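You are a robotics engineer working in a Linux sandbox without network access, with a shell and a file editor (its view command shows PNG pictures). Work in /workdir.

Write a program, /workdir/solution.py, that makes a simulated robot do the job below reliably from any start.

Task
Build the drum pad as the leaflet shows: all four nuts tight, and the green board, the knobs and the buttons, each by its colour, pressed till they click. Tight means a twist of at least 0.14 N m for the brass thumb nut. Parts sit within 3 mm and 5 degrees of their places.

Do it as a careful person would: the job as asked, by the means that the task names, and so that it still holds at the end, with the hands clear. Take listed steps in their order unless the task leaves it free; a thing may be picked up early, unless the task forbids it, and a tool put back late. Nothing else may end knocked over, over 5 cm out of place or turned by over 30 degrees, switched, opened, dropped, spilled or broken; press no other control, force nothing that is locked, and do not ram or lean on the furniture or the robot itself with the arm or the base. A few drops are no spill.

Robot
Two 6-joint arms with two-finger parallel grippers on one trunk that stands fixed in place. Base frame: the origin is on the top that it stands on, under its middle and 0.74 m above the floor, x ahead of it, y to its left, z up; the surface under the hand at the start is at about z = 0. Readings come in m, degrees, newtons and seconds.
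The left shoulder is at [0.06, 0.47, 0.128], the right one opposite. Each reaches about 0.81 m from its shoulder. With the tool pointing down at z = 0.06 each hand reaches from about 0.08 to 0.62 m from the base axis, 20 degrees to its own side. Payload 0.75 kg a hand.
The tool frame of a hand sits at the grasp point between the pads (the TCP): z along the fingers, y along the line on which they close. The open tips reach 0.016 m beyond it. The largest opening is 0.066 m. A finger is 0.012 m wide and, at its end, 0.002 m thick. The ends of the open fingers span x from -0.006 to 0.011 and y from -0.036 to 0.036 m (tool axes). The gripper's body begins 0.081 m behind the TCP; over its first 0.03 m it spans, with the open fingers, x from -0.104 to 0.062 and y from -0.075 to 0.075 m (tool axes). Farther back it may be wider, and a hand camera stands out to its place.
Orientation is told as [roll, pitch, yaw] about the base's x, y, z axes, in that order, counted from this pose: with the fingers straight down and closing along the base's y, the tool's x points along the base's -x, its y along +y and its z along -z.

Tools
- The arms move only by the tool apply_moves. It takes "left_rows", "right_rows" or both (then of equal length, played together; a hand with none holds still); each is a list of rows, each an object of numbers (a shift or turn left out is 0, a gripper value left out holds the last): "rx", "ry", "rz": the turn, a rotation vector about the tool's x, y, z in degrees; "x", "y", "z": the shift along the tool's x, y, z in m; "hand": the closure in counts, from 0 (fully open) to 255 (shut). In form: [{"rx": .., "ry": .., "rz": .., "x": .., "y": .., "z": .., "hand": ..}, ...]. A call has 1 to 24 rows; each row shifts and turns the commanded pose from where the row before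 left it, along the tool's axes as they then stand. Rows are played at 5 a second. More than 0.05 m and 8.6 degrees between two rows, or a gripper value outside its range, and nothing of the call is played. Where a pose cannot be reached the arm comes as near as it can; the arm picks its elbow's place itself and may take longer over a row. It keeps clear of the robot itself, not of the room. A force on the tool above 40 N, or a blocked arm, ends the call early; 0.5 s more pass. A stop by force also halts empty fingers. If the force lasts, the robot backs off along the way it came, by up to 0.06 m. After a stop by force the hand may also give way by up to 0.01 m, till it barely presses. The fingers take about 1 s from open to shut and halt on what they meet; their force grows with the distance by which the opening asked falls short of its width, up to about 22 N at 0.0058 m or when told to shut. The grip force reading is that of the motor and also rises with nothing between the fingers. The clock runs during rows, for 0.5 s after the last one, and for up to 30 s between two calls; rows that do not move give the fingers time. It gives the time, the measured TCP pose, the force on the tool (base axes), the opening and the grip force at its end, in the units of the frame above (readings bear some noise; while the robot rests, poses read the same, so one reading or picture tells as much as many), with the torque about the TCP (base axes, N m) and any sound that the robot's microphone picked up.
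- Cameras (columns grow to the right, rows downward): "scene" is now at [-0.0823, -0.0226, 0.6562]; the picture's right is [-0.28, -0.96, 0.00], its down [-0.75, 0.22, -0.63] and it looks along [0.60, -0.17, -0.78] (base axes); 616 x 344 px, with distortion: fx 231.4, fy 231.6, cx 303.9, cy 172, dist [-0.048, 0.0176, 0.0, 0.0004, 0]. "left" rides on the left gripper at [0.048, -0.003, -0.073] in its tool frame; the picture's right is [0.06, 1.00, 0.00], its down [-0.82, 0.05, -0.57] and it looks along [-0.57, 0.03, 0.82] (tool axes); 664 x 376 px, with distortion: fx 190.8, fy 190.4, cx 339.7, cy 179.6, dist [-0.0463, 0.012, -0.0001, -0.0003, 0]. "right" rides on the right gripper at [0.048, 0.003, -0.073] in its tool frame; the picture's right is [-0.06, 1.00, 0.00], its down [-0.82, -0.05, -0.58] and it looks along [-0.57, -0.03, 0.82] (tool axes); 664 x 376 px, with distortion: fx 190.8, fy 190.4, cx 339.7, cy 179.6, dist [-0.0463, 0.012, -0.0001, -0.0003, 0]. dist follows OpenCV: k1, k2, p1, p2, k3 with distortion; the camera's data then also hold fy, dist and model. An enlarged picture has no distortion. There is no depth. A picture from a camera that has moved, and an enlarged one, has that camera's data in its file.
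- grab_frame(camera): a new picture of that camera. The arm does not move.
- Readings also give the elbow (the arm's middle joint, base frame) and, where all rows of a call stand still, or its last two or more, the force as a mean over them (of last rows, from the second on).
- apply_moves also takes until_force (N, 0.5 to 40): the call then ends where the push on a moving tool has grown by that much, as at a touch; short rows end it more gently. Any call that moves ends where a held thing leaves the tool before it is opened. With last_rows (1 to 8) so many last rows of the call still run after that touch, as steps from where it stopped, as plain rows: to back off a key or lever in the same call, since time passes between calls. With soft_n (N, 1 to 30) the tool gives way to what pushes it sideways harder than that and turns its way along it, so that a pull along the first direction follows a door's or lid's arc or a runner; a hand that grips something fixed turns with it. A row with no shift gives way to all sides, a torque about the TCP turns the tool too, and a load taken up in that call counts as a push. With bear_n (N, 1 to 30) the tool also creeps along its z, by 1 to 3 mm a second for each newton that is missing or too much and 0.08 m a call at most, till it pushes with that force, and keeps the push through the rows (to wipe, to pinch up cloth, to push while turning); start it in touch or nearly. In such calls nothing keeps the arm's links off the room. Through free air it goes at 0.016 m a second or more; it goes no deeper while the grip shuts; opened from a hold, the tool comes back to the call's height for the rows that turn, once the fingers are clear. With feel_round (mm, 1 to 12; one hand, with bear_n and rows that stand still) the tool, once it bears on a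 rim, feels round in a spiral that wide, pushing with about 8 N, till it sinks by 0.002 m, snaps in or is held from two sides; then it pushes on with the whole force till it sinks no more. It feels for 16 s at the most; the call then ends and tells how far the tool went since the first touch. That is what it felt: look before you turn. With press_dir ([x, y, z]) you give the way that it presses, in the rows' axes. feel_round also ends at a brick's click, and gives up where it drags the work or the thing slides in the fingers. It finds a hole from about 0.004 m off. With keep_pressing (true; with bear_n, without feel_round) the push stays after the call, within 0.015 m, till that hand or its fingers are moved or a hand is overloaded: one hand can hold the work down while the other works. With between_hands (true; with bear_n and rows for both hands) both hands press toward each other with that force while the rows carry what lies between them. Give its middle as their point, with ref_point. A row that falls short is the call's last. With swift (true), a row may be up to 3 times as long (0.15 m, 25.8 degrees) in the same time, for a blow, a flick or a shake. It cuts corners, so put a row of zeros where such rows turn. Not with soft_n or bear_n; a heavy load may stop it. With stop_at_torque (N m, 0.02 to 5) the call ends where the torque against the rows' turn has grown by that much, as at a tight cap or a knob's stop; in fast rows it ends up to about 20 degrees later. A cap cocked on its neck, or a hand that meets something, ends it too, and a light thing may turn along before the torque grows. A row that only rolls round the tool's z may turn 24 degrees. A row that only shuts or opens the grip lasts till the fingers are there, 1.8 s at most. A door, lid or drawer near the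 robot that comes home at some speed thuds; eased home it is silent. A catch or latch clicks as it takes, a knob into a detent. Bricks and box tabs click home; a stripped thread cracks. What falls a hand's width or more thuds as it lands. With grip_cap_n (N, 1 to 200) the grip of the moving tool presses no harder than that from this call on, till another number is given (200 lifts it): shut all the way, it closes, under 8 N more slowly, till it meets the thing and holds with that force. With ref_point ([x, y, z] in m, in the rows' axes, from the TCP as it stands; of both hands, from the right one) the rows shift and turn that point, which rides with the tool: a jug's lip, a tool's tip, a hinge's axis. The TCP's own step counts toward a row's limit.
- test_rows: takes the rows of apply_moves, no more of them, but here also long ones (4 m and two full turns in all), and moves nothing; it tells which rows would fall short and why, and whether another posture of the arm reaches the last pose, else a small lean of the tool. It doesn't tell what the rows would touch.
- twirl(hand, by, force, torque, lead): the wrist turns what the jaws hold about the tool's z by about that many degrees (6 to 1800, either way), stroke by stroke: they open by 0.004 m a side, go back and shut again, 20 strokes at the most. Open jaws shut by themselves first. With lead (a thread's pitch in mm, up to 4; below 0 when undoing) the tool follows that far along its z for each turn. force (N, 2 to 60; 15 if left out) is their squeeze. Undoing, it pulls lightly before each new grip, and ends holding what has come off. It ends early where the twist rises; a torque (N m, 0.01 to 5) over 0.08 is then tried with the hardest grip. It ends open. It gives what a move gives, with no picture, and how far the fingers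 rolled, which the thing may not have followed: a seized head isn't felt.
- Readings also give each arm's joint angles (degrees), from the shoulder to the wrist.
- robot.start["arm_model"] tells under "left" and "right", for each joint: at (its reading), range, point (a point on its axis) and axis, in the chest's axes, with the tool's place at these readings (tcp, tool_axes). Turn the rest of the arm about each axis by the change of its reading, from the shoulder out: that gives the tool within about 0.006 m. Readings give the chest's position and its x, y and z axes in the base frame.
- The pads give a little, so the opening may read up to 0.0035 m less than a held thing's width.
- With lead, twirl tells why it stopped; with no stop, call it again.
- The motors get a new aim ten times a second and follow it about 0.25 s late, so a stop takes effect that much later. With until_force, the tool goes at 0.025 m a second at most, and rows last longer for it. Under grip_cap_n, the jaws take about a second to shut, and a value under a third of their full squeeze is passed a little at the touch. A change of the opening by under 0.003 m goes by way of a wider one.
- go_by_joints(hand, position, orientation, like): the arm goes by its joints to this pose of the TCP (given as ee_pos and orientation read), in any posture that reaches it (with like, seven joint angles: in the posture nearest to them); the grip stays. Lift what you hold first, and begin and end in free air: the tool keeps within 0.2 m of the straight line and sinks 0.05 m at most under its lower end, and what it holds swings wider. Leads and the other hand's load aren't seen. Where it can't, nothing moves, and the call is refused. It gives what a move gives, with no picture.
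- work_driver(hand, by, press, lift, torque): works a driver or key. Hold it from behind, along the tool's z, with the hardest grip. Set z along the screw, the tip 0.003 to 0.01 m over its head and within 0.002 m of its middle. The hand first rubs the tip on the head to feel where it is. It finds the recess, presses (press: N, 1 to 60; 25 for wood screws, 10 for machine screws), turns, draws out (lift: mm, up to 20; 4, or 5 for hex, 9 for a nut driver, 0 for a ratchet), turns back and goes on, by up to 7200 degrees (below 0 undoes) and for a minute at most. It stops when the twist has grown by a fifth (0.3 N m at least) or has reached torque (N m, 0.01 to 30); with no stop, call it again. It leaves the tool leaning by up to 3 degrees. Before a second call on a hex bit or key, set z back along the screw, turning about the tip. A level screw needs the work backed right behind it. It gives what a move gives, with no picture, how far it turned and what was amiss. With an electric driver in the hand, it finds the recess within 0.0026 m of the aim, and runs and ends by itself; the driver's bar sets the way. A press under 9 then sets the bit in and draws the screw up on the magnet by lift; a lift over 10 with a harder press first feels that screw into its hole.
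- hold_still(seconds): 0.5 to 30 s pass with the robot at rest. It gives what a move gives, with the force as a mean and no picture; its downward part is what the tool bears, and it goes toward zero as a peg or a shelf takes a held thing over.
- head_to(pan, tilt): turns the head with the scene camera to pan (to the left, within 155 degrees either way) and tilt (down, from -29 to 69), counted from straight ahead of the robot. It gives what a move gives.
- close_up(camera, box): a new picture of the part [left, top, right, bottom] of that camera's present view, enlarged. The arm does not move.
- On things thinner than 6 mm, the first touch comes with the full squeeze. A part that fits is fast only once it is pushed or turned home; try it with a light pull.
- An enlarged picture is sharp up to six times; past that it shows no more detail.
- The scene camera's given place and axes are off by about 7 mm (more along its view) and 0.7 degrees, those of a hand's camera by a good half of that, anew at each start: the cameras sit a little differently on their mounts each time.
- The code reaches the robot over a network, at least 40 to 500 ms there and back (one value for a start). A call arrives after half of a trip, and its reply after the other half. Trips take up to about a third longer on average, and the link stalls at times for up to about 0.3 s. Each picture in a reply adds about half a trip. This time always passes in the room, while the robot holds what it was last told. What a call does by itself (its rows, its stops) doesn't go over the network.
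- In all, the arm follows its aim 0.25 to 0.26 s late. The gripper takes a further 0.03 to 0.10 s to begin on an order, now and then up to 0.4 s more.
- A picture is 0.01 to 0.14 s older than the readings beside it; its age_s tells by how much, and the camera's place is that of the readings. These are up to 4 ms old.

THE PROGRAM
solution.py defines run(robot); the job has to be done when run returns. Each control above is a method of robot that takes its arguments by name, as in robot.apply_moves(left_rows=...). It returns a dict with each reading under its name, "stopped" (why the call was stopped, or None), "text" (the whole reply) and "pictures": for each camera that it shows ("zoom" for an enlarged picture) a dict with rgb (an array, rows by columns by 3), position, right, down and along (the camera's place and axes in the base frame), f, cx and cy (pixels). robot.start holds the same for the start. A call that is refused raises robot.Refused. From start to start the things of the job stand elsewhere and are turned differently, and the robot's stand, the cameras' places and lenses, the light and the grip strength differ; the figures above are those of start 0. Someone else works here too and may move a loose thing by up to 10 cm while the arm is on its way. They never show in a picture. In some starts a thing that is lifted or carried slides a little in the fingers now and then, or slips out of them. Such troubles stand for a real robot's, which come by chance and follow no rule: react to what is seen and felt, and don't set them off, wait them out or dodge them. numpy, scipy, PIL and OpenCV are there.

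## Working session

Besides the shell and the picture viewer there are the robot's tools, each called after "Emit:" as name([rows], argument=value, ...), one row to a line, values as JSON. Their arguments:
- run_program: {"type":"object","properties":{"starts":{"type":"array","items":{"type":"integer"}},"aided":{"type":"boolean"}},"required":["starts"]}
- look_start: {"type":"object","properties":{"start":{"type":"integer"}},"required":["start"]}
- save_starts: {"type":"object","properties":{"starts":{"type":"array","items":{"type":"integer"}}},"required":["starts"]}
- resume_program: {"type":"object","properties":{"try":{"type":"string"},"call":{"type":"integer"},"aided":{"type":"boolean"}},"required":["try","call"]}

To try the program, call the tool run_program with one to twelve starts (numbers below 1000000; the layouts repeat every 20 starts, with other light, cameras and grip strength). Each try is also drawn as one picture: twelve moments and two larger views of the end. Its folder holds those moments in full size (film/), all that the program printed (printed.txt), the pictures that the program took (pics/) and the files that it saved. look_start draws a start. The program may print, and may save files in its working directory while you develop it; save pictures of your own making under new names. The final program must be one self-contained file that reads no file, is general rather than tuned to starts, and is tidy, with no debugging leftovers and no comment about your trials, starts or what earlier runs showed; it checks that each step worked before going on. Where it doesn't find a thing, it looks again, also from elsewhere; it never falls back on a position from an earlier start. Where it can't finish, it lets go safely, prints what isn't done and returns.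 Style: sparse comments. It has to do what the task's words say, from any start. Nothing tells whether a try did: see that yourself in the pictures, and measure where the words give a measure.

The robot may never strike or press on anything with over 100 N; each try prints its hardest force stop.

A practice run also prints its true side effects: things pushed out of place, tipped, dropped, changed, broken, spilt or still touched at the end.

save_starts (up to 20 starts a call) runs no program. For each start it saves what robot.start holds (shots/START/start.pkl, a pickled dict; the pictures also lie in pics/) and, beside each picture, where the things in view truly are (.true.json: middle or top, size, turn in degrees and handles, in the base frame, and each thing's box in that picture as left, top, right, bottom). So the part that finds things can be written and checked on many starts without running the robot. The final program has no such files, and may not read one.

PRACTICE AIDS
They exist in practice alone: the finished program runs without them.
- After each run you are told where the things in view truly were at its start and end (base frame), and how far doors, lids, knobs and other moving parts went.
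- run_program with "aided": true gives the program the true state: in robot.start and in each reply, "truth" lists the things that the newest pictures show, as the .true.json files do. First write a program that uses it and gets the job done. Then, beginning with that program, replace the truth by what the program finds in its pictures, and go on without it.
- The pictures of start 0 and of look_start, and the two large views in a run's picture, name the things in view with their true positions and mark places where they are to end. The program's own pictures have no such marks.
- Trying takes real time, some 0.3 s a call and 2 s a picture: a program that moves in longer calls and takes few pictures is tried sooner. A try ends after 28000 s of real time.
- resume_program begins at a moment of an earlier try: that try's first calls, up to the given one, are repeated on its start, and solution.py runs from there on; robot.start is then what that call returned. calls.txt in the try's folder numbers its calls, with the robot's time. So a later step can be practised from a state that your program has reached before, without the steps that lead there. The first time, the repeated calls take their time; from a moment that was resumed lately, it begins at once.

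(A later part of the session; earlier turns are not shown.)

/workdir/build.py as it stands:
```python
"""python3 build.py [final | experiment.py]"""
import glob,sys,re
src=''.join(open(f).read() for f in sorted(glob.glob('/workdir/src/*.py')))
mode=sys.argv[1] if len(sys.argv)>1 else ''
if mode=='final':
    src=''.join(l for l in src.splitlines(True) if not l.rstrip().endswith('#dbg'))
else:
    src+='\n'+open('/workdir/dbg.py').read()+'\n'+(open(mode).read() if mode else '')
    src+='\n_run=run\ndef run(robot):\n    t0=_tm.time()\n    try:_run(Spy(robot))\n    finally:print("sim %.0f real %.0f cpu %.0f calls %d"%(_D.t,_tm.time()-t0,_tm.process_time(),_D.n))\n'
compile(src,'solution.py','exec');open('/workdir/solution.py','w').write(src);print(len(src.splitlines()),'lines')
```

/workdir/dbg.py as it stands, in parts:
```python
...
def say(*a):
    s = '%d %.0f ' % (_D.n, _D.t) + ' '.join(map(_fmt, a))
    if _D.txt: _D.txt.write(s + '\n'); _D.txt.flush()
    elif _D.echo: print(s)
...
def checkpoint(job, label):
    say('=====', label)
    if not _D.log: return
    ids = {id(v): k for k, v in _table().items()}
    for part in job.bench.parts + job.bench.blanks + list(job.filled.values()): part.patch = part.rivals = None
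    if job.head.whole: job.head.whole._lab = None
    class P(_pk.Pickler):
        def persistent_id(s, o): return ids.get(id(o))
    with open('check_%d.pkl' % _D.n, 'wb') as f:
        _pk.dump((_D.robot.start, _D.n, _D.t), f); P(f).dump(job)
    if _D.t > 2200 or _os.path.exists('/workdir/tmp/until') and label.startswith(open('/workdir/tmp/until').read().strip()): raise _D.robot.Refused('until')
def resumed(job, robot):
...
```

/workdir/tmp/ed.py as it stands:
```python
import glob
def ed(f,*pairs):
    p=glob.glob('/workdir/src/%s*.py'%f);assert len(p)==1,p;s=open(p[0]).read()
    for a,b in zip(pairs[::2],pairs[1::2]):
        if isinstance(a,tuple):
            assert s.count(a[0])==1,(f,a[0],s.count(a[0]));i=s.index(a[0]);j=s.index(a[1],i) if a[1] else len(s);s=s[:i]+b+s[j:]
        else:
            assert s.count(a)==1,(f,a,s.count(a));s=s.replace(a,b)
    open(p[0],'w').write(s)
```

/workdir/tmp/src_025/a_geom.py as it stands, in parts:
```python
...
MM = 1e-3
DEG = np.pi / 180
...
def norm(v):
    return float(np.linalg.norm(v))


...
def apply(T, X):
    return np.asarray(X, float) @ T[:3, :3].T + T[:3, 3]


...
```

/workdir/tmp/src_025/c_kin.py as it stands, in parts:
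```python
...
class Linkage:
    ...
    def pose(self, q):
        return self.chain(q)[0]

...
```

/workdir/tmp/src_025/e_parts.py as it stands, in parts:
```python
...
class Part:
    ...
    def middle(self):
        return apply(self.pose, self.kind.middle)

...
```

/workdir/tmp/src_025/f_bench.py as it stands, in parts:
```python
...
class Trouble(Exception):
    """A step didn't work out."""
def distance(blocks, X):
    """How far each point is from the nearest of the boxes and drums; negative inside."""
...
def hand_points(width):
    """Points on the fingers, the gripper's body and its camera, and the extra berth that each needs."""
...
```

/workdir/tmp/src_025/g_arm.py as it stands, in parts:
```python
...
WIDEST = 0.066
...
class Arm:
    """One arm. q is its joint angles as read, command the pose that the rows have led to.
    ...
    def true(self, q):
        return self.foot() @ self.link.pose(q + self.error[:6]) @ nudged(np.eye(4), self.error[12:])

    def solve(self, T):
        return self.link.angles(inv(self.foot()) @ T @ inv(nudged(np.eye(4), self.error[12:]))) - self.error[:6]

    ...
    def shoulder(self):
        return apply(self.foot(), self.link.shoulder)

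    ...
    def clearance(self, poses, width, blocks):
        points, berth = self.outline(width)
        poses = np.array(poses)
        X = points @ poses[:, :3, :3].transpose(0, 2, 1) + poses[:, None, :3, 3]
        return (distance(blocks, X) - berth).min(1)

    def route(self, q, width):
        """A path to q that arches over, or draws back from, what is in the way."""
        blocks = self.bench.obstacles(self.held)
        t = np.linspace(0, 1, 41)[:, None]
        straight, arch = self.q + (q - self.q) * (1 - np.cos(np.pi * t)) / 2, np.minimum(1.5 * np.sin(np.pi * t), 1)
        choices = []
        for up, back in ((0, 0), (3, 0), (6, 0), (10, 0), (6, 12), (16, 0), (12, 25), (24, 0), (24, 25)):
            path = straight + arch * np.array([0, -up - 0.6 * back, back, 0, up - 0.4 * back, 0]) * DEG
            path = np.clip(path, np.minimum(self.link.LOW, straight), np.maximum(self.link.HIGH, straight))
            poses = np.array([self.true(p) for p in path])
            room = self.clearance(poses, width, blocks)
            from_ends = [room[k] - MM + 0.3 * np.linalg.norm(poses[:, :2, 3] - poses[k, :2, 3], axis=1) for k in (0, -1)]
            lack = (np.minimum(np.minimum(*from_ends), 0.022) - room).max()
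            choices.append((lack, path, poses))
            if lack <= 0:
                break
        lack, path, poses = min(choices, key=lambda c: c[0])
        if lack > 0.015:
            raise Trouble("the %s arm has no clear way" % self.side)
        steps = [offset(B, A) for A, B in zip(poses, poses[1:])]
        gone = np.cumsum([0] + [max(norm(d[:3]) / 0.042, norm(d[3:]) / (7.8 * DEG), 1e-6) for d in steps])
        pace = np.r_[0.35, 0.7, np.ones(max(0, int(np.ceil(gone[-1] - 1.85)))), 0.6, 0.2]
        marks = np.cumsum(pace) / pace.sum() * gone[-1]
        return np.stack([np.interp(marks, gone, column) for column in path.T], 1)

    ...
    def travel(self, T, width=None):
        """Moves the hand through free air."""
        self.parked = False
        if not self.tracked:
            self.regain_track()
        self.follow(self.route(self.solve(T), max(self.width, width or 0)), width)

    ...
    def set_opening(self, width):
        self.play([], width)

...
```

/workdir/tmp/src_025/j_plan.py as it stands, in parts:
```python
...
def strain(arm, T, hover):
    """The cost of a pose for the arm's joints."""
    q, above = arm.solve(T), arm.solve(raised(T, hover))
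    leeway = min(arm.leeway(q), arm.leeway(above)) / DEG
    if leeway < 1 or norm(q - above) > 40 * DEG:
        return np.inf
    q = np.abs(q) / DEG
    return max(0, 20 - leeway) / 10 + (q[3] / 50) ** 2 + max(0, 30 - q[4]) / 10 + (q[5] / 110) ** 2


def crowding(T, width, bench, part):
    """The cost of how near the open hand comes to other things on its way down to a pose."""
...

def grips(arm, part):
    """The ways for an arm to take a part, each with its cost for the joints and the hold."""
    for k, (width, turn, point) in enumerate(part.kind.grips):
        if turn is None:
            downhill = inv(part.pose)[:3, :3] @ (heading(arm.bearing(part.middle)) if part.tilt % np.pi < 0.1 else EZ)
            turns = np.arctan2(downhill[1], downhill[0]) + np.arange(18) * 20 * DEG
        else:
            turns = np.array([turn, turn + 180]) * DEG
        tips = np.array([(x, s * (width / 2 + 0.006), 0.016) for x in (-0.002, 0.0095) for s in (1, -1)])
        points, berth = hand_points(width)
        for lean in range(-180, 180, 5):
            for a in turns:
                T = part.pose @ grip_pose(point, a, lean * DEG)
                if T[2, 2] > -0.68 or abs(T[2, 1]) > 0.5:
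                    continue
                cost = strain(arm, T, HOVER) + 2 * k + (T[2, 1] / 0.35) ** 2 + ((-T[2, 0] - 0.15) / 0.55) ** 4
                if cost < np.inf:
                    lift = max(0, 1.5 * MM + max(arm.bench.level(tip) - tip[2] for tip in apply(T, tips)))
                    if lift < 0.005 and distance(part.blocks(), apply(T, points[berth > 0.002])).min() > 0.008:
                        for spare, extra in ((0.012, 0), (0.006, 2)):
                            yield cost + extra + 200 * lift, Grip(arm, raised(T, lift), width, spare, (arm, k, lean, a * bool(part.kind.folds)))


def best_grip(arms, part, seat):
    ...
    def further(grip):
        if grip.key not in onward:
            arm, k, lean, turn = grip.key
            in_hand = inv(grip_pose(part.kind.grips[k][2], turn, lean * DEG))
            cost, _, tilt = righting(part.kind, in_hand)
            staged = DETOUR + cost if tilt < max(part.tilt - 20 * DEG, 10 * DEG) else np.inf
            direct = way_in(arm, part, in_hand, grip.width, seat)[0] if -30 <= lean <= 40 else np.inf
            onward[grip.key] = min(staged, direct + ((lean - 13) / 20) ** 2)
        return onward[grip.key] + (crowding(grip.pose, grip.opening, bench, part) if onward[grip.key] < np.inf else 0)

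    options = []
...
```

```bash
cd /workdir/tmp; grep -B6 -A3 "left the tool" ../runs/012_start14/say.txt | cut -c1-200 | head -30; python3 - <<'E'
from ed import ed
ed('j_plan','''    q = np.abs(q) / DEG
    return max(0, 20 - leeway) / 10 + (q[3] / 50) ** 2 + max(0, 30 - q[4]) / 10 + (q[5] / 110) ** 2
''','''    q, cramped = np.abs(q) / DEG, max(0, 0.25 - norm((T[:3, 3] - arm.shoulder)[:2]))
    return max(0, 20 - leeway) / 10 + (q[3] / 50) ** 2 + max(0, 30 - q[4]) / 10 + (q[5] / 110) ** 2 + cramped / 0.03
''',
'''        return onward[grip.key] + (crowding(grip.pose, grip.opening, bench, part) if onward[grip.key] < np.inf else 0)
''','''        if onward[grip.key] == np.inf:
            return np.inf
        return onward[grip.key] + crowding(grip.pose, grip.opening, bench, part) + balking(grip)
''',
'''def grips(arm, part):''','''def balking(grip):
    """The cost of fingers near the robot's stand, which the arm shuns by its own, skewed reckoning."""
    arm, (points, berth) = grip.arm, hand_points(grip.opening)
    room = distance(arm.bench.stand.blocks, apply(arm.link.pose(arm.solve(grip.pose)), points[berth < 0.002])).min() / MM
    return max(0, 14 - room) ** 2 / 12


def grips(arm, part):''')
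ed('g_arm','''        return (distance(blocks, X) - berth).min(1)
''','''        from_foot = np.linalg.norm(poses[:, :2, 3] - self.shoulder[:2], axis=1) - 0.16
        return np.minimum((distance(blocks, X) - berth).min(1), from_foot)
''','(10, 0), (6, 12), (16, 0),','(10, 0), (6, 12), (6, -14), (16, 0),')
E
cat > ../exp/drop.py <<'E'
_rng=np.random.default_rng(int(_os.getcwd().split('start')[-1].split('_')[0]))
_drops={}
_follow=Arm.follow
def _dropping(self,path,width=None,rest=1):
    part=self.held
    if part is not None and _drops.get(part.kind,0)<DROP_MOST.get(part.kind,0) and part.middle[2]>0.0:
        far=norm(self.true(path[-1])[:2,3]-self.pose[:2,3])>0.05
        if _rng.random()<(DROP_P if far else DROP_P/5):
            _drops[part.kind]=_drops.get(part.kind,0)+1
            _follow(self,path[:1+_rng.integers(len(path))],None,0)
            say('DROP',part.kind.name,part.middle/MM)
            self.set_opening(min(self.width+0.006,WIDEST));self.set_opening(0)
            if self.width<0.008: raise Trouble('dropped')
            return _follow(self,path[-1:],None,rest) if not far else self.travel(self.true(path[-1]))
    return _follow(self,path,width,rest)
Arm.follow=_dropping
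E
cd ..; (cat exp/drop.py; echo "DROP_P=0.7;DROP_MOST={BOARD:2,SPEAKER:2,BATTERY:2,PLATE:2}") > exp/dropA.py; python3 build.py exp/dropA.py; grep -h "=====" runs/025_start121/say.txt | head -12
```

```text
16 365 roll 160 [-62.6 -84.6 74.1] lag 0.66 twist 0.112 21.40 12.10 [1.7 2.5 0.0] [-65.0 -85.0 65.0] 114.00 0 [0.059, 0.072]
17 369 roll -160 [-62.9 -87.2 74.3] lag -0.23 twist -0.065 29.30 0.10 [0.0 0.5 -1.9] [-65.0 -85.0 65.0] 114.00 0 [0.059, 0.072]
18 371   creep [0.0 0.0 -0.7] miss [0.3 0.5 0.6]
19 376 roll 160 [-62.7 -85.2 73.9] lag 0.40 twist 0.119 20.90 11.50 [2.4 5.6 0.6] [-65.0 -85.0 65.0] 161.00 0 [0.058, 0.071]
20 380 roll -160 [-62.1 -89.7 74.2] lag -0.06 twist -0.070 28.90 0.00 [-0.4 0.0 -0.1] [-65.0 -85.0 65.0] 176.00 0 [0.058, 0.071]
21 382   creep [0.0 0.0 -0.7] miss [-0.0 0.1 0.6]
22 386    > apply_moves stopped in row 17 (right hand): the held thing left the tool; the commanded pose is now the measured one
22 386 roll 160 [-77.6 -77.5 75.1] lag 3.21 twist -0.096 0.00 19.50 [1.2 2.9 1.3] [-65.0 -87.0 64.0] 49.00 0 [0.058, 0.071]
23 391 roll -160 [-53.4 -93.5 75.9] lag 2.64 twist -0.118 27.60 0.00 [2.3 -12.2 0.0] [-63.0 -61.0 64.0] 44.00 0 [0.058, 0.071]
24 392   creep [0.0 0.0 -0.7] miss [0.5 0.5 0.4]
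2243 lines
0 0 ===== green board 0
72 90 ===== placed green board
81 101 ===== loudspeaker 0
104 131 ===== placed loudspeaker
104 131 ===== battery 0
138 173 ===== placed battery
138 173 ===== top plate 0
187 233 ===== placed top plate
187 233 ===== back left nut 0
209 261 ===== placed back left nut
288 369 ===== front left nut 0
322 409 ===== placed front left nut
```

```bash
cd /workdir; sed -i 's/_D.t > 2200/_D.t > float(open("\/workdir\/tmp\/cap").read())/' dbg.py; echo 800 > tmp/cap; echo "back left nut" > tmp/until; python3 build.py exp/dropA.py
```

```text
2243 lines
```

Emit:
run_program(starts=[140,141,142,144,146,147,148,150,151,154], aided=true)

```text
start 140: the program ran to its end; ended at 451 s after 339 calls; force stops 0; side effects: none; picture: runs/027_start140/film.png
truly, at the start (base frame, m): block battery middle [0.54, -0.119, 0.017], turned 85.0 degrees; small loudspeaker middle [0.43, -0.215, 0.017], turned 41.0 degrees; top plate middle [0.39, 0.182, 0.029], turned -90.0 degrees; encoder board middle [0.525, -0.28, 0.038], turned -90.0 degrees; brass thumb nut middle [0.226, 0.07, 0.016], turned -115.0 degrees; brass thumb nut middle [0.213, -0.046, 0.01], turned 124.0 degrees; brass thumb nut middle [0.206, -0.098, 0.007], turned 29.0 degrees; brass thumb nut middle [0.26, -0.151, 0.016], turned -90.0 degrees; yellow arcade button middle [0.28, -0.264, 0.023], turned 2.0 degrees; green arcade button middle [0.329, -0.236, 0.023], turned 130.0 degrees; yellow arcade button middle [0.335, -0.385, 0.023], turned -18.0 degrees; red arcade button middle [0.329, -0.283, 0.023], turned -90.0 degrees; blue arcade button middle [0.261, -0.34, 0.023], turned -135.0 degrees; red arcade button middle [0.143, -0.109, 0.014], turned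 98.0 degrees; encoder knob middle [0.375, -0.189, 0.018], turned 14.0 degrees; encoder knob middle [0.392, -0.318, 0.018], turned -20.0 degrees
truly, at the end (base frame, m): block battery middle [0.498, -0.082, 0.022], turned 90.0 degrees; small loudspeaker middle [0.36, -0.01, 0.029], turned 28.0 degrees; top plate middle [0.39, 0.182, 0.029], turned -90.0 degrees; encoder board middle [0.426, -0.05, 0.049], turned -90.0 degrees; brass thumb nut middle [0.226, 0.07, 0.016], turned -115.0 degrees; brass thumb nut middle [0.213, -0.046, 0.01], turned 124.0 degrees; brass thumb nut middle [0.206, -0.098, 0.007], turned 29.0 degrees; brass thumb nut middle [0.26, -0.151, 0.016], turned -90.0 degrees; yellow arcade button middle [0.28, -0.264, 0.023], turned 2.0 degrees; green arcade button middle [0.329, -0.236, 0.023], turned 130.0 degrees; yellow arcade button middle [0.335, -0.385, 0.023], turned -18.0 degrees; red arcade button middle [0.329, -0.283, 0.023], turned -90.0 degrees; blue arcade button middle [0.261, -0.34, 0.023], turned -135.0 degrees; red arcade button middle [0.143, -0.109, 0.014], turned 98.0 degrees; encoder knob middle [0.375, -0.189, 0.018], turned 14.0 degrees; encoder knob middle [0.392, -0.318, 0.018], turned -20.0 degrees
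green board: dropped
loudspeaker: dropped
loudspeaker: dropped
battery: dropped
battery: dropped
battery: no battery was found
battery: no battery was found
battery: the battery can't be reached
battery: the battery can't be reached
battery: the battery can't be reached
Not done: battery, top plate, back left nut, front left nut, front right nut, back right nut, left yellow button, middle green button, right yellow button, left red button, middle blue button, right red button, left knob, right knob
sim 449 real 629 cpu 89 calls 339

start 141: the program ran to its end; ended at 624 s after 363 calls; force stops 0; side effects: none; picture: runs/027_start141/film.png
truly, at the start (base frame, m): block battery middle [0.34, -0.256, 0.017], turned 164.0 degrees; small loudspeaker middle [0.48, -0.089, 0.017], turned 20.0 degrees; top plate middle [0.34, 0.282, 0.029], turned -90.0 degrees; encoder board middle [0.511, -0.22, 0.034], turned -31.0 degrees; brass thumb nut middle [0.221, 0.118, 0.016], turned -63.0 degrees; brass thumb nut middle [0.124, 0.045, 0.007], turned -102.0 degrees; brass thumb nut middle [0.212, 0.022, 0.016], turned -90.0 degrees; brass thumb nut middle [0.143, -0.03, 0.007], turned -25.0 degrees; yellow arcade button middle [0.21, -0.15, 0.023], turned 57.0 degrees; green arcade button middle [0.3, -0.134, 0.023], turned -99.0 degrees; yellow arcade button middle [0.279, -0.251, 0.023], turned -90.0 degrees; red arcade button middle [0.279, -0.183, 0.023], turned -90.0 degrees; blue arcade button middle [0.233, -0.272, 0.023], turned 162.0 degrees; red arcade button middle [0.089, -0.128, 0.014], turned -156.0 degrees; encoder knob middle [0.371, -0.098, 0.018], turned -122.0 degrees; encoder knob middle [0.326, -0.199, 0.018], turned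 101.0 degrees
truly, at the end (base frame, m): block battery middle [0.311, 0.012, 0.029], turned -90.0 degrees; small loudspeaker middle [0.31, 0.09, 0.029], turned 64.0 degrees; top plate middle [0.34, 0.05, 0.063], turned -90.0 degrees; encoder board middle [0.376, 0.05, 0.049], turned -90.0 degrees; brass thumb nut middle [0.221, 0.118, 0.016], turned -63.0 degrees; brass thumb nut middle [0.124, 0.045, 0.007], turned -102.0 degrees; brass thumb nut middle [0.212, 0.022, 0.016], turned -90.0 degrees; brass thumb nut middle [0.143, -0.03, 0.007], turned -25.0 degrees; yellow arcade button middle [0.21, -0.15, 0.023], turned 57.0 degrees; green arcade button middle [0.3, -0.134, 0.023], turned -99.0 degrees; yellow arcade button middle [0.279, -0.251, 0.023], turned -90.0 degrees; red arcade button middle [0.279, -0.183, 0.023], turned -90.0 degrees; blue arcade button middle [0.233, -0.272, 0.023], turned 162.0 degrees; red arcade button middle [0.089, -0.128, 0.014], turned -156.0 degrees; encoder knob middle [0.371, -0.098, 0.018], turned -122.0 degrees; encoder knob middle [0.326, -0.199, 0.018], turned 101.0 degrees
green board: dropped
battery: dropped
top plate: dropped
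top plate: no plate was found
top plate: no plate was found
Stopped: until
Not done: back left nut, front left nut, front right nut, back right nut, left yellow button, middle green button, right yellow button, left red button, middle blue button, right red button, left knob, right knob
sim 623 real 832 cpu 140 calls 363

start 142: the program ran to its end; ended at 486 s after 312 calls; force stops 0; side effects: none; picture: runs/027_start142/film.png
truly, at the start (base frame, m): block battery middle [0.577, -0.211, 0.008], turned -179.0 degrees; small loudspeaker middle [0.407, -0.094, 0.017], turned 53.0 degrees; top plate middle [0.34, 0.282, 0.029], turned -90.0 degrees; encoder board middle [0.475, -0.18, 0.038], turned -90.0 degrees; brass thumb nut middle [0.128, 0.128, 0.007], turned 83.0 degrees; brass thumb nut middle [0.141, 0.048, 0.007], turned -128.0 degrees; brass thumb nut middle [0.226, 0.0, 0.016], turned -5.0 degrees; brass thumb nut middle [0.209, -0.063, 0.016], turned 44.0 degrees; yellow arcade button middle [0.198, -0.222, 0.023], turned 28.0 degrees; green arcade button middle [0.285, -0.084, 0.023], turned 28.0 degrees; yellow arcade button middle [0.279, -0.251, 0.023], turned -90.0 degrees; red arcade button middle [0.279, -0.183, 0.023], turned -90.0 degrees; blue arcade button middle [0.209, -0.285, 0.023], turned -63.0 degrees; red arcade button middle [0.124, -0.16, 0.014], turned 9.0 degrees; encoder knob middle [0.343, -0.125, 0.018], turned -90.0 degrees; encoder knob middle [0.362, -0.212, 0.018], turned 60.0 degrees
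truly, at the end (base frame, m): block battery middle [0.577, -0.211, 0.008], turned -179.0 degrees; small loudspeaker middle [0.374, -0.022, 0.041], turned -19.0 degrees; top plate middle [0.34, 0.282, 0.029], turned -90.0 degrees; encoder board middle [0.376, 0.05, 0.049], turned -90.0 degrees; brass thumb nut middle [0.128, 0.128, 0.007], turned 83.0 degrees; brass thumb nut middle [0.141, 0.048, 0.007], turned -128.0 degrees; brass thumb nut middle [0.226, 0.0, 0.016], turned -5.0 degrees; brass thumb nut middle [0.209, -0.063, 0.016], turned 44.0 degrees; yellow arcade button middle [0.198, -0.222, 0.023], turned 28.0 degrees; green arcade button middle [0.285, -0.084, 0.023], turned 28.0 degrees; yellow arcade button middle [0.279, -0.251, 0.023], turned -90.0 degrees; red arcade button middle [0.279, -0.183, 0.023], turned -90.0 degrees; blue arcade button middle [0.209, -0.285, 0.023], turned -63.0 degrees; red arcade button middle [0.124, -0.16, 0.014], turned 9.0 degrees; encoder knob middle [0.343, -0.125, 0.018], turned -90.0 degrees; encoder knob middle [0.362, -0.212, 0.018], turned 60.0 degrees
green board: dropped
loudspeaker: dropped
loudspeaker: dropped
loudspeaker: no speaker was found
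loudspeaker: no speaker was found
loudspeaker: no speaker was found
loudspeaker: no speaker was found
loudspeaker: no speaker was found
Not done: loudspeaker, battery, top plate, back left nut, front left nut, front right nut, back right nut, left yellow button, middle green button, right yellow button, left red button, middle blue button, right red button, left knob, right knob
sim 485 real 665 cpu 103 calls 312

start 144: the program ran to its end; ended at 534 s after 374 calls; force stops 0; side effects: none; picture: runs/027_start144/film.png
truly, at the start (base frame, m): block battery middle [0.37, -0.238, 0.017], turned 6.0 degrees; small loudspeaker middle [0.164, -0.096, 0.017], turned 28.0 degrees; top plate middle [0.29, 0.182, 0.029], turned -90.0 degrees; encoder board middle [0.425, -0.28, 0.038], turned -90.0 degrees; brass thumb nut middle [0.173, 0.051, 0.016], turned 102.0 degrees; brass thumb nut middle [0.131, -0.016, 0.016], turned -19.0 degrees; brass thumb nut middle [0.069, -0.058, 0.007], turned 42.0 degrees; brass thumb nut middle [0.091, -0.164, 0.007], turned -108.0 degrees; yellow arcade button middle [0.181, -0.264, 0.023], turned 30.0 degrees; green arcade button middle [0.211, -0.191, 0.023], turned -10.0 degrees; yellow arcade button middle [0.229, -0.351, 0.023], turned -90.0 degrees; red arcade button middle [0.229, -0.283, 0.023], turned -90.0 degrees; blue arcade button middle [0.028, -0.312, 0.014], turned 125.0 degrees; red arcade button middle [0.082, -0.25, 0.014], turned -93.0 degrees; encoder knob middle [0.318, -0.207, 0.018], turned -38.0 degrees; encoder knob middle [0.293, -0.295, 0.018], turned -90.0 degrees
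truly, at the end (base frame, m): block battery middle [0.261, -0.088, 0.029], turned 90.0 degrees; small loudspeaker middle [0.26, -0.009, 0.029], turned 29.0 degrees; top plate middle [0.3, 0.001, 0.076], turned -89.0 degrees; encoder board middle [0.326, -0.05, 0.049], turned -90.0 degrees; brass thumb nut middle [0.173, 0.051, 0.016], turned 102.0 degrees; brass thumb nut middle [0.131, -0.016, 0.016], turned -19.0 degrees; brass thumb nut middle [0.069, -0.058, 0.007], turned 42.0 degrees; brass thumb nut middle [0.091, -0.164, 0.007], turned -108.0 degrees; yellow arcade button middle [0.181, -0.264, 0.023], turned 30.0 degrees; green arcade button middle [0.211, -0.191, 0.023], turned -10.0 degrees; yellow arcade button middle [0.229, -0.351, 0.023], turned -90.0 degrees; red arcade button middle [0.229, -0.283, 0.023], turned -90.0 degrees; blue arcade button middle [0.028, -0.312, 0.014], turned 125.0 degrees; red arcade button middle [0.082, -0.25, 0.014], turned -93.0 degrees; encoder knob middle [0.318, -0.207, 0.018], turned -38.0 degrees; encoder knob middle [0.293, -0.295, 0.018], turned -90.0 degrees
green board: dropped
green board: dropped
loudspeaker: dropped
battery: dropped
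battery: dropped
top plate: the plate slipped out
top plate: dropped
top plate: the fingers missed the plate
top plate: the fingers missed the plate
top plate: the fingers missed the plate
top plate: the fingers missed the plate
top plate: the fingers missed the plate
Not done: top plate, back left nut, front left nut, front right nut, back right nut, left yellow button, middle green button, right yellow button, left red button, middle blue button, right red button, left knob, right knob
sim 530 real 761 cpu 126 calls 374

start 146: the program ran to its end; ended at 846 s after 432 calls; force stops 0; side effects: none; picture: runs/027_start146/film.png
truly, at the start (base frame, m): block battery middle [0.337, -0.262, 0.017], turned -9.0 degrees; small loudspeaker middle [0.414, -0.104, 0.017], turned 171.0 degrees; top plate middle [0.34, 0.282, 0.029], turned -90.0 degrees; encoder board middle [0.475, -0.18, 0.038], turned -90.0 degrees; brass thumb nut middle [0.192, 0.14, 0.016], turned 96.0 degrees; brass thumb nut middle [0.157, 0.091, 0.011], turned -93.0 degrees; brass thumb nut middle [0.101, 0.035, 0.007], turned -19.0 degrees; brass thumb nut middle [0.14, -0.08, 0.007], turned -170.0 degrees; yellow arcade button middle [0.175, -0.202, 0.023], turned -33.0 degrees; green arcade button middle [0.279, -0.115, 0.023], turned -90.0 degrees; yellow arcade button middle [0.279, -0.251, 0.023], turned -90.0 degrees; red arcade button middle [0.296, -0.183, 0.023], turned 68.0 degrees; blue arcade button middle [0.256, -0.373, 0.014], turned -179.0 degrees; red arcade button middle [0.116, -0.165, 0.014], turned -36.0 degrees; encoder knob middle [0.348, -0.144, 0.018], turned 130.0 degrees; encoder knob middle [0.355, -0.188, 0.018], turned 3.0 degrees
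truly, at the end (base frame, m): block battery middle [0.31, 0.012, 0.029], turned 90.0 degrees; small loudspeaker middle [0.309, 0.09, 0.029], turned -141.0 degrees; top plate middle [0.353, 0.162, 0.062], turned -90.0 degrees; encoder board middle [0.376, 0.05, 0.049], turned -90.0 degrees; brass thumb nut middle [0.192, 0.14, 0.016], turned 96.0 degrees; brass thumb nut middle [0.157, 0.091, 0.011], turned -93.0 degrees; brass thumb nut middle [0.101, 0.035, 0.007], turned -19.0 degrees; brass thumb nut middle [0.14, -0.08, 0.007], turned -170.0 degrees; yellow arcade button middle [0.175, -0.202, 0.023], turned -33.0 degrees; green arcade button middle [0.279, -0.115, 0.023], turned -90.0 degrees; yellow arcade button middle [0.279, -0.251, 0.023], turned -90.0 degrees; red arcade button middle [0.296, -0.183, 0.023], turned 68.0 degrees; blue arcade button middle [0.256, -0.373, 0.014], turned -179.0 degrees; red arcade button middle [0.116, -0.165, 0.014], turned -36.0 degrees; encoder knob middle [0.348, -0.144, 0.018], turned 130.0 degrees; encoder knob middle [0.355, -0.188, 0.018], turned 3.0 degrees
green board: dropped
loudspeaker: dropped
loudspeaker: dropped
battery: dropped
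battery: dropped
top plate: dropped
top plate: no plate was found
top plate: no plate was found
top plate: no plate was found
top plate: no plate was found
top plate: no plate was found
Stopped: until
Not done: top plate, back left nut, front left nut, front right nut, back right nut, left yellow button, middle green button, right yellow button, left red button, middle blue button, right red button, left knob, right knob
sim 846 real 1145 cpu 258 calls 432

start 147: the program ran to its end; ended at 255 s after 189 calls; force stops 0; side effects: none; picture: runs/027_start147/film.png
truly, at the start (base frame, m): block battery middle [0.158, -0.135, 0.014], turned 11.0 degrees; small loudspeaker middle [0.43, -0.288, 0.017], turned 172.0 degrees; top plate middle [0.34, 0.282, 0.029], turned -90.0 degrees; encoder board middle [0.533, -0.23, 0.028], turned 35.0 degrees; brass thumb nut middle [0.213, 0.154, 0.016], turned -172.0 degrees; brass thumb nut middle [0.171, 0.057, 0.016], turned 18.0 degrees; brass thumb nut middle [0.182, 0.017, 0.016], turned -14.0 degrees; brass thumb nut middle [0.212, -0.034, 0.016], turned -90.0 degrees; yellow arcade button middle [0.226, -0.184, 0.023], turned -130.0 degrees; green arcade button middle [0.279, -0.115, 0.023], turned -90.0 degrees; yellow arcade button middle [0.294, -0.263, 0.023], turned -37.0 degrees; red arcade button middle [0.302, -0.168, 0.023], turned 127.0 degrees; blue arcade button middle [0.237, -0.272, 0.023], turned 92.0 degrees; red arcade button middle [0.198, -0.08, 0.023], turned 26.0 degrees; encoder knob middle [0.372, -0.11, 0.018], turned -136.0 degrees; encoder knob middle [0.357, -0.155, 0.018], turned -31.0 degrees
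truly, at the end (base frame, m): block battery middle [0.158, -0.135, 0.014], turned 11.0 degrees; small loudspeaker middle [0.396, 0.015, 0.041], turned -81.0 degrees; top plate middle [0.34, 0.282, 0.029], turned -90.0 degrees; encoder board middle [0.376, 0.05, 0.049], turned 90.0 degrees; brass thumb nut middle [0.213, 0.154, 0.016], turned -172.0 degrees; brass thumb nut middle [0.171, 0.057, 0.016], turned 18.0 degrees; brass thumb nut middle [0.182, 0.017, 0.016], turned -14.0 degrees; brass thumb nut middle [0.212, -0.034, 0.016], turned -90.0 degrees; yellow arcade button middle [0.226, -0.184, 0.023], turned -130.0 degrees; green arcade button middle [0.279, -0.115, 0.023], turned -90.0 degrees; yellow arcade button middle [0.294, -0.263, 0.023], turned -37.0 degrees; red arcade button middle [0.302, -0.168, 0.023], turned 127.0 degrees; blue arcade button middle [0.237, -0.272, 0.023], turned 92.0 degrees; red arcade button middle [0.198, -0.08, 0.023], turned 26.0 degrees; encoder knob middle [0.372, -0.11, 0.018], turned -136.0 degrees; encoder knob middle [0.357, -0.155, 0.018], turned -31.0 degrees
loudspeaker: dropped
loudspeaker: the speaker can't be reached
loudspeaker: the speaker can't be reached
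loudspeaker: the speaker can't be reached
loudspeaker: the speaker can't be reached
loudspeaker: the speaker can't be reached
loudspeaker: the speaker can't be reached
Not done: loudspeaker, battery, top plate, back left nut, front left nut, front right nut, back right nut, left yellow button, middle green button, right yellow button, left red button, middle blue button, right red button, left knob, right knob
sim 254 real 393 cpu 70 calls 189

start 148: the program ran to its end; ended at 299 s after 212 calls; force stops 0; side effects: none; picture: runs/027_start148/film.png
truly, at the start (base frame, m): block battery middle [0.404, -0.104, 0.017], turned -96.0 degrees; small loudspeaker middle [0.462, -0.038, 0.017], turned -60.0 degrees; top plate middle [0.34, 0.282, 0.029], turned -90.0 degrees; encoder board middle [0.473, -0.211, 0.037], turned 84.0 degrees; brass thumb nut middle [0.128, 0.137, 0.007], turned -17.0 degrees; brass thumb nut middle [0.113, 0.061, 0.007], turned 163.0 degrees; brass thumb nut middle [0.186, 0.014, 0.016], turned -40.0 degrees; brass thumb nut middle [0.206, -0.057, 0.016], turned -162.0 degrees; yellow arcade button middle [0.229, -0.176, 0.023], turned -156.0 degrees; green arcade button middle [0.279, -0.115, 0.023], turned -90.0 degrees; yellow arcade button middle [0.279, -0.251, 0.023], turned -90.0 degrees; red arcade button middle [0.279, -0.183, 0.023], turned -90.0 degrees; blue arcade button middle [0.18, -0.286, 0.023], turned 105.0 degrees; red arcade button middle [0.117, -0.174, 0.014], turned 45.0 degrees; encoder knob middle [0.304, -0.075, 0.018], turned 175.0 degrees; encoder knob middle [0.343, -0.195, 0.018], turned -90.0 degrees
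truly, at the end (base frame, m): block battery middle [0.404, -0.104, 0.017], turned -96.0 degrees; small loudspeaker middle [0.36, 0.077, 0.041], turned 78.0 degrees; top plate middle [0.34, 0.282, 0.029], turned -90.0 degrees; encoder board middle [0.376, 0.05, 0.049], turned 90.0 degrees; brass thumb nut middle [0.128, 0.137, 0.007], turned -17.0 degrees; brass thumb nut middle [0.113, 0.061, 0.007], turned 163.0 degrees; brass thumb nut middle [0.186, 0.014, 0.016], turned -40.0 degrees; brass thumb nut middle [0.206, -0.057, 0.016], turned -162.0 degrees; yellow arcade button middle [0.229, -0.176, 0.023], turned -156.0 degrees; green arcade button middle [0.279, -0.115, 0.023], turned -90.0 degrees; yellow arcade button middle [0.279, -0.251, 0.023], turned -90.0 degrees; red arcade button middle [0.279, -0.183, 0.023], turned -90.0 degrees; blue arcade button middle [0.18, -0.286, 0.023], turned 105.0 degrees; red arcade button middle [0.117, -0.174, 0.014], turned 45.0 degrees; encoder knob middle [0.304, -0.075, 0.018], turned 175.0 degrees; encoder knob middle [0.343, -0.195, 0.018], turned -90.0 degrees
green board: dropped
loudspeaker: dropped
loudspeaker: the speaker can't be reached
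loudspeaker: the speaker can't be reached
loudspeaker: the speaker can't be reached
loudspeaker: the speaker can't be reached
loudspeaker: the speaker can't be reached
loudspeaker: the speaker can't be reached
Not done: loudspeaker, battery, top plate, back left nut, front left nut, front right nut, back right nut, left yellow button, middle green button, right yellow button, left red button, middle blue button, right red button, left knob, right knob
sim 298 real 447 cpu 73 calls 212

start 150: the program ran to its end; ended at 423 s after 265 calls; force stops 0; side effects: none; picture: runs/027_start150/film.png
truly, at the start (base frame, m): block battery middle [0.275, -0.304, 0.017], turned 167.0 degrees; small loudspeaker middle [0.51, -0.116, 0.017], turned 9.0 degrees; top plate middle [0.39, 0.182, 0.029], turned -90.0 degrees; encoder board middle [0.486, -0.252, 0.031], turned 157.0 degrees; brass thumb nut middle [0.187, 0.086, 0.007], turned 96.0 degrees; brass thumb nut middle [0.2, 0.029, 0.007], turned 26.0 degrees; brass thumb nut middle [0.197, -0.064, 0.007], turned 99.0 degrees; brass thumb nut middle [0.225, -0.126, 0.016], turned 153.0 degrees; yellow arcade button middle [0.156, -0.227, 0.014], turned -119.0 degrees; green arcade button middle [0.329, -0.215, 0.023], turned -90.0 degrees; yellow arcade button middle [0.353, -0.35, 0.023], turned 79.0 degrees; red arcade button middle [0.329, -0.283, 0.023], turned -90.0 degrees; blue arcade button middle [0.102, -0.3, 0.014], turned 69.0 degrees; red arcade button middle [0.231, -0.184, 0.023], turned -52.0 degrees; encoder knob middle [0.38, -0.186, 0.018], turned -134.0 degrees; encoder knob middle [0.393, -0.295, 0.018], turned -90.0 degrees
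truly, at the end (base frame, m): block battery middle [0.36, -0.088, 0.029], turned 90.0 degrees; small loudspeaker middle [0.361, -0.01, 0.029], turned 23.0 degrees; top plate middle [0.39, -0.05, 0.063], turned -90.0 degrees; encoder board middle [0.426, -0.05, 0.049], turned -90.0 degrees; brass thumb nut middle [0.187, 0.086, 0.007], turned 96.0 degrees; brass thumb nut middle [0.2, 0.029, 0.007], turned 26.0 degrees; brass thumb nut middle [0.197, -0.064, 0.007], turned 99.0 degrees; brass thumb nut middle [0.225, -0.126, 0.016], turned 153.0 degrees; yellow arcade button middle [0.156, -0.227, 0.014], turned -119.0 degrees; green arcade button middle [0.329, -0.215, 0.023], turned -90.0 degrees; yellow arcade button middle [0.353, -0.35, 0.023], turned 79.0 degrees; red arcade button middle [0.329, -0.283, 0.023], turned -90.0 degrees; blue arcade button middle [0.102, -0.3, 0.014], turned 69.0 degrees; red arcade button middle [0.231, -0.184, 0.023], turned -52.0 degrees; encoder knob middle [0.38, -0.186, 0.018], turned -134.0 degrees; encoder knob middle [0.393, -0.295, 0.018], turned -90.0 degrees
green board: dropped
green board: dropped
battery: dropped
top plate: dropped
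top plate: dropped
Stopped: until
Not done: back left nut, front left nut, front right nut, back right nut, left yellow button, middle green button, right yellow button, left red button, middle blue button, right red button, left knob, right knob
sim 423 real 555 cpu 47 calls 265

start 151: the program ran to its end; ended at 361 s after 235 calls; force stops 0; side effects: none; picture: runs/027_start151/film.png
truly, at the start (base frame, m): block battery middle [0.383, -0.358, 0.017], turned 37.0 degrees; small loudspeaker middle [0.463, -0.077, 0.017], turned -40.0 degrees; top plate middle [0.34, 0.182, 0.029], turned -90.0 degrees; encoder board middle [0.475, -0.28, 0.038], turned -90.0 degrees; brass thumb nut middle [0.181, 0.019, 0.016], turned 119.0 degrees; brass thumb nut middle [0.083, -0.086, 0.007], turned -27.0 degrees; brass thumb nut middle [0.145, -0.1, 0.007], turned 6.0 degrees; brass thumb nut middle [0.103, -0.18, 0.007], turned 102.0 degrees; yellow arcade button middle [0.055, -0.261, 0.014], turned -82.0 degrees; green arcade button middle [0.267, -0.226, 0.023], turned 26.0 degrees; yellow arcade button middle [0.279, -0.351, 0.023], turned -90.0 degrees; red arcade button middle [0.203, -0.274, 0.023], turned 12.0 degrees; blue arcade button middle [0.185, -0.347, 0.023], turned -103.0 degrees; red arcade button middle [0.181, -0.194, 0.023], turned 178.0 degrees; encoder knob middle [0.334, -0.221, 0.018], turned 42.0 degrees; encoder knob middle [0.361, -0.309, 0.018], turned 83.0 degrees
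truly, at the end (base frame, m): block battery middle [0.383, -0.358, 0.017], turned 37.0 degrees; small loudspeaker middle [0.336, 0.003, 0.033], turned 31.0 degrees; top plate middle [0.34, 0.182, 0.029], turned -90.0 degrees; encoder board middle [0.376, -0.05, 0.049], turned -90.0 degrees; brass thumb nut middle [0.181, 0.019, 0.016], turned 119.0 degrees; brass thumb nut middle [0.083, -0.086, 0.007], turned -27.0 degrees; brass thumb nut middle [0.145, -0.1, 0.007], turned 6.0 degrees; brass thumb nut middle [0.103, -0.18, 0.007], turned 102.0 degrees; yellow arcade button middle [0.055, -0.261, 0.014], turned -82.0 degrees; green arcade button middle [0.267, -0.226, 0.023], turned 26.0 degrees; yellow arcade button middle [0.279, -0.351, 0.023], turned -90.0 degrees; red arcade button middle [0.203, -0.274, 0.023], turned 12.0 degrees; blue arcade button middle [0.185, -0.347, 0.023], turned -103.0 degrees; red arcade button middle [0.181, -0.194, 0.023], turned 178.0 degrees; encoder knob middle [0.334, -0.221, 0.018], turned 42.0 degrees; encoder knob middle [0.361, -0.309, 0.018], turned 83.0 degrees
green board: dropped
loudspeaker: the speaker can't be reached
loudspeaker: dropped
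loudspeaker: no speaker was found
loudspeaker: the speaker can't be reached
loudspeaker: the speaker can't be reached
loudspeaker: the speaker can't be reached
loudspeaker: the speaker can't be reached
Not done: loudspeaker, battery, top plate, back left nut, front left nut, front right nut, back right nut, left yellow button, middle green button, right yellow button, left red button, middle blue button, right red button, left knob, right knob
sim 358 real 530 cpu 86 calls 235

start 154: the program ran to its end; ended at 372 s after 286 calls; force stops 0; side effects: none; picture: runs/027_start154/film.png
truly, at the start (base frame, m): block battery middle [0.364, -0.132, 0.017], turned -172.0 degrees; small loudspeaker middle [0.347, -0.26, 0.017], turned -85.0 degrees; top plate middle [0.34, 0.282, 0.029], turned -90.0 degrees; encoder board middle [0.491, -0.134, 0.038], turned 86.0 degrees; brass thumb nut middle [0.146, 0.179, 0.007], turned -96.0 degrees; brass thumb nut middle [0.211, 0.032, 0.016], turned -70.0 degrees; brass thumb nut middle [0.138, -0.08, 0.007], turned -4.0 degrees; brass thumb nut middle [0.174, -0.031, 0.016], turned 79.0 degrees; yellow arcade button middle [0.21, -0.23, 0.023], turned 110.0 degrees; green arcade button middle [0.289, -0.096, 0.023], turned -26.0 degrees; yellow arcade button middle [0.272, -0.265, 0.023], turned 171.0 degrees; red arcade button middle [0.267, -0.169, 0.023], turned -101.0 degrees; blue arcade button middle [0.111, -0.225, 0.014], turned 177.0 degrees; red arcade button middle [0.229, -0.083, 0.023], turned 169.0 degrees; encoder knob middle [0.37, -0.08, 0.018], turned -33.0 degrees; encoder knob middle [0.313, -0.169, 0.018], turned 106.0 degrees
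truly, at the end (base frame, m): block battery middle [0.31, 0.012, 0.029], turned -90.0 degrees; small loudspeaker middle [0.31, 0.091, 0.029], turned -40.0 degrees; top plate middle [0.34, 0.05, 0.063], turned -90.0 degrees; encoder board middle [0.376, 0.05, 0.049], turned 90.0 degrees; brass thumb nut middle [0.146, 0.179, 0.007], turned -96.0 degrees; brass thumb nut middle [0.211, 0.032, 0.016], turned -70.0 degrees; brass thumb nut middle [0.138, -0.08, 0.007], turned -4.0 degrees; brass thumb nut middle [0.174, -0.031, 0.016], turned 79.0 degrees; yellow arcade button middle [0.21, -0.23, 0.023], turned 110.0 degrees; green arcade button middle [0.289, -0.096, 0.023], turned -26.0 degrees; yellow arcade button middle [0.272, -0.265, 0.023], turned 171.0 degrees; red arcade button middle [0.267, -0.169, 0.023], turned -101.0 degrees; blue arcade button middle [0.111, -0.225, 0.014], turned 177.0 degrees; red arcade button middle [0.229, -0.083, 0.023], turned 169.0 degrees; encoder knob middle [0.37, -0.08, 0.018], turned -33.0 degrees; encoder knob middle [0.313, -0.169, 0.018], turned 106.0 degrees
green board: dropped
green board: dropped
battery: dropped
battery: dropped
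top plate: dropped
top plate: dropped
Stopped: until
Not done: back left nut, front left nut, front right nut, back right nut, left yellow button, middle green button, right yellow button, left red button, middle blue button, right red button, left knob, right knob
sim 371 real 539 cpu 49 calls 286
```

```bash
cd /workdir && ls && ls src exp tmp | head -120 && wc -l src/*.py && cat build.py && cat tmp/until tmp/cap
```

```text
__pycache__
build.py
dbg.py
dev.py
exp
mont.py
pics
runs
shots
solution.py
src
start0
tmp
exp:
drop.py
dropA.py
e1.py
e2.py
e3.py
e4.py
e5.py
e6.py
restore.py

src:
a_geom.py
b_edges.py
c_kin.py
d_kit.py
e_parts.py
f_bench.py
g_arm.py
h_head.py
i_find.py
j_plan.py
j_wrench.py
k_job.py

tmp:
D.json
F0.pkl
F1.pkl
F10.pkl
F11.pkl
F12.pkl
F13.pkl
F14.pkl
F15.pkl
F16.pkl
F17.pkl
F2.pkl
F3.pkl
F4.pkl
F5.pkl
F6.pkl
F7.pkl
F8.pkl
F9.pkl
R.pkl
__pycache__
a.png
an.py
an2.py
an3.py
an4.py
arm.pkl
b.png
b1.py
ba.py
c1.py
c2.py
c3.py
cap
casepics.pkl
cases.py
col.py
d1.py
d2.py
d3.py
d4.py
d5.py
d6.py
data.py
e1.py
e2.py
e3.py
e4.py
e5.py
e6.py
ed.py
ex_button.pkl
ex_knob.pkl
ex_nut.pkl
ex_speaker.pkl
fing.py
kin.py
l.py
leaf.py
mock.py
mock.txt
mock2.txt
model.py
nutpics.pkl
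p1.py
p2.py
parts.py
q.py
res.py
resume91
s.sh
s1.py
s2.py
s3.py
s4.py
shapes.py
slack.py
src_025
studpics.pkl
studs.py
t1.py
until
v.py
w.py
   207 src/a_geom.py
   211 src/b_edges.py
    57 src/c_kin.py
    77 src/d_kit.py
   150 src/e_parts.py
   110 src/f_bench.py
   391 src/g_arm.py
    81 src/h_head.py
   192 src/i_find.py
   172 src/j_plan.py
   107 src/j_wrench.py
   374 src/k_job.py
  2129 total
"""python3 build.py [final | experiment.py]"""
import glob,sys,re
src=''.join(open(f).read() for f in sorted(glob.glob('/workdir/src/*.py')))
mode=sys.argv[1] if len(sys.argv)>1 else ''
if mode=='final':
    src=''.join(l for l in src.splitlines(True) if not l.rstrip().endswith('#dbg'))
else:
    src+='\n'+open('/workdir/dbg.py').read()+'\n'+(open(mode).read() if mode else '')
    src+='\n_run=run\ndef run(robot):\n    t0=_tm.time()\n    try:_run(Spy(robot))\n    finally:print("sim %.0f real %.0f cpu %.0f calls %d"%(_D.t,_tm.time()-t0,_tm.process_time(),_D.n))\n'
compile(src,'solution.py','exec');open('/workdir/solution.py','w').write(src);print(len(src.splitlines()),'lines')
back left nut
800
```

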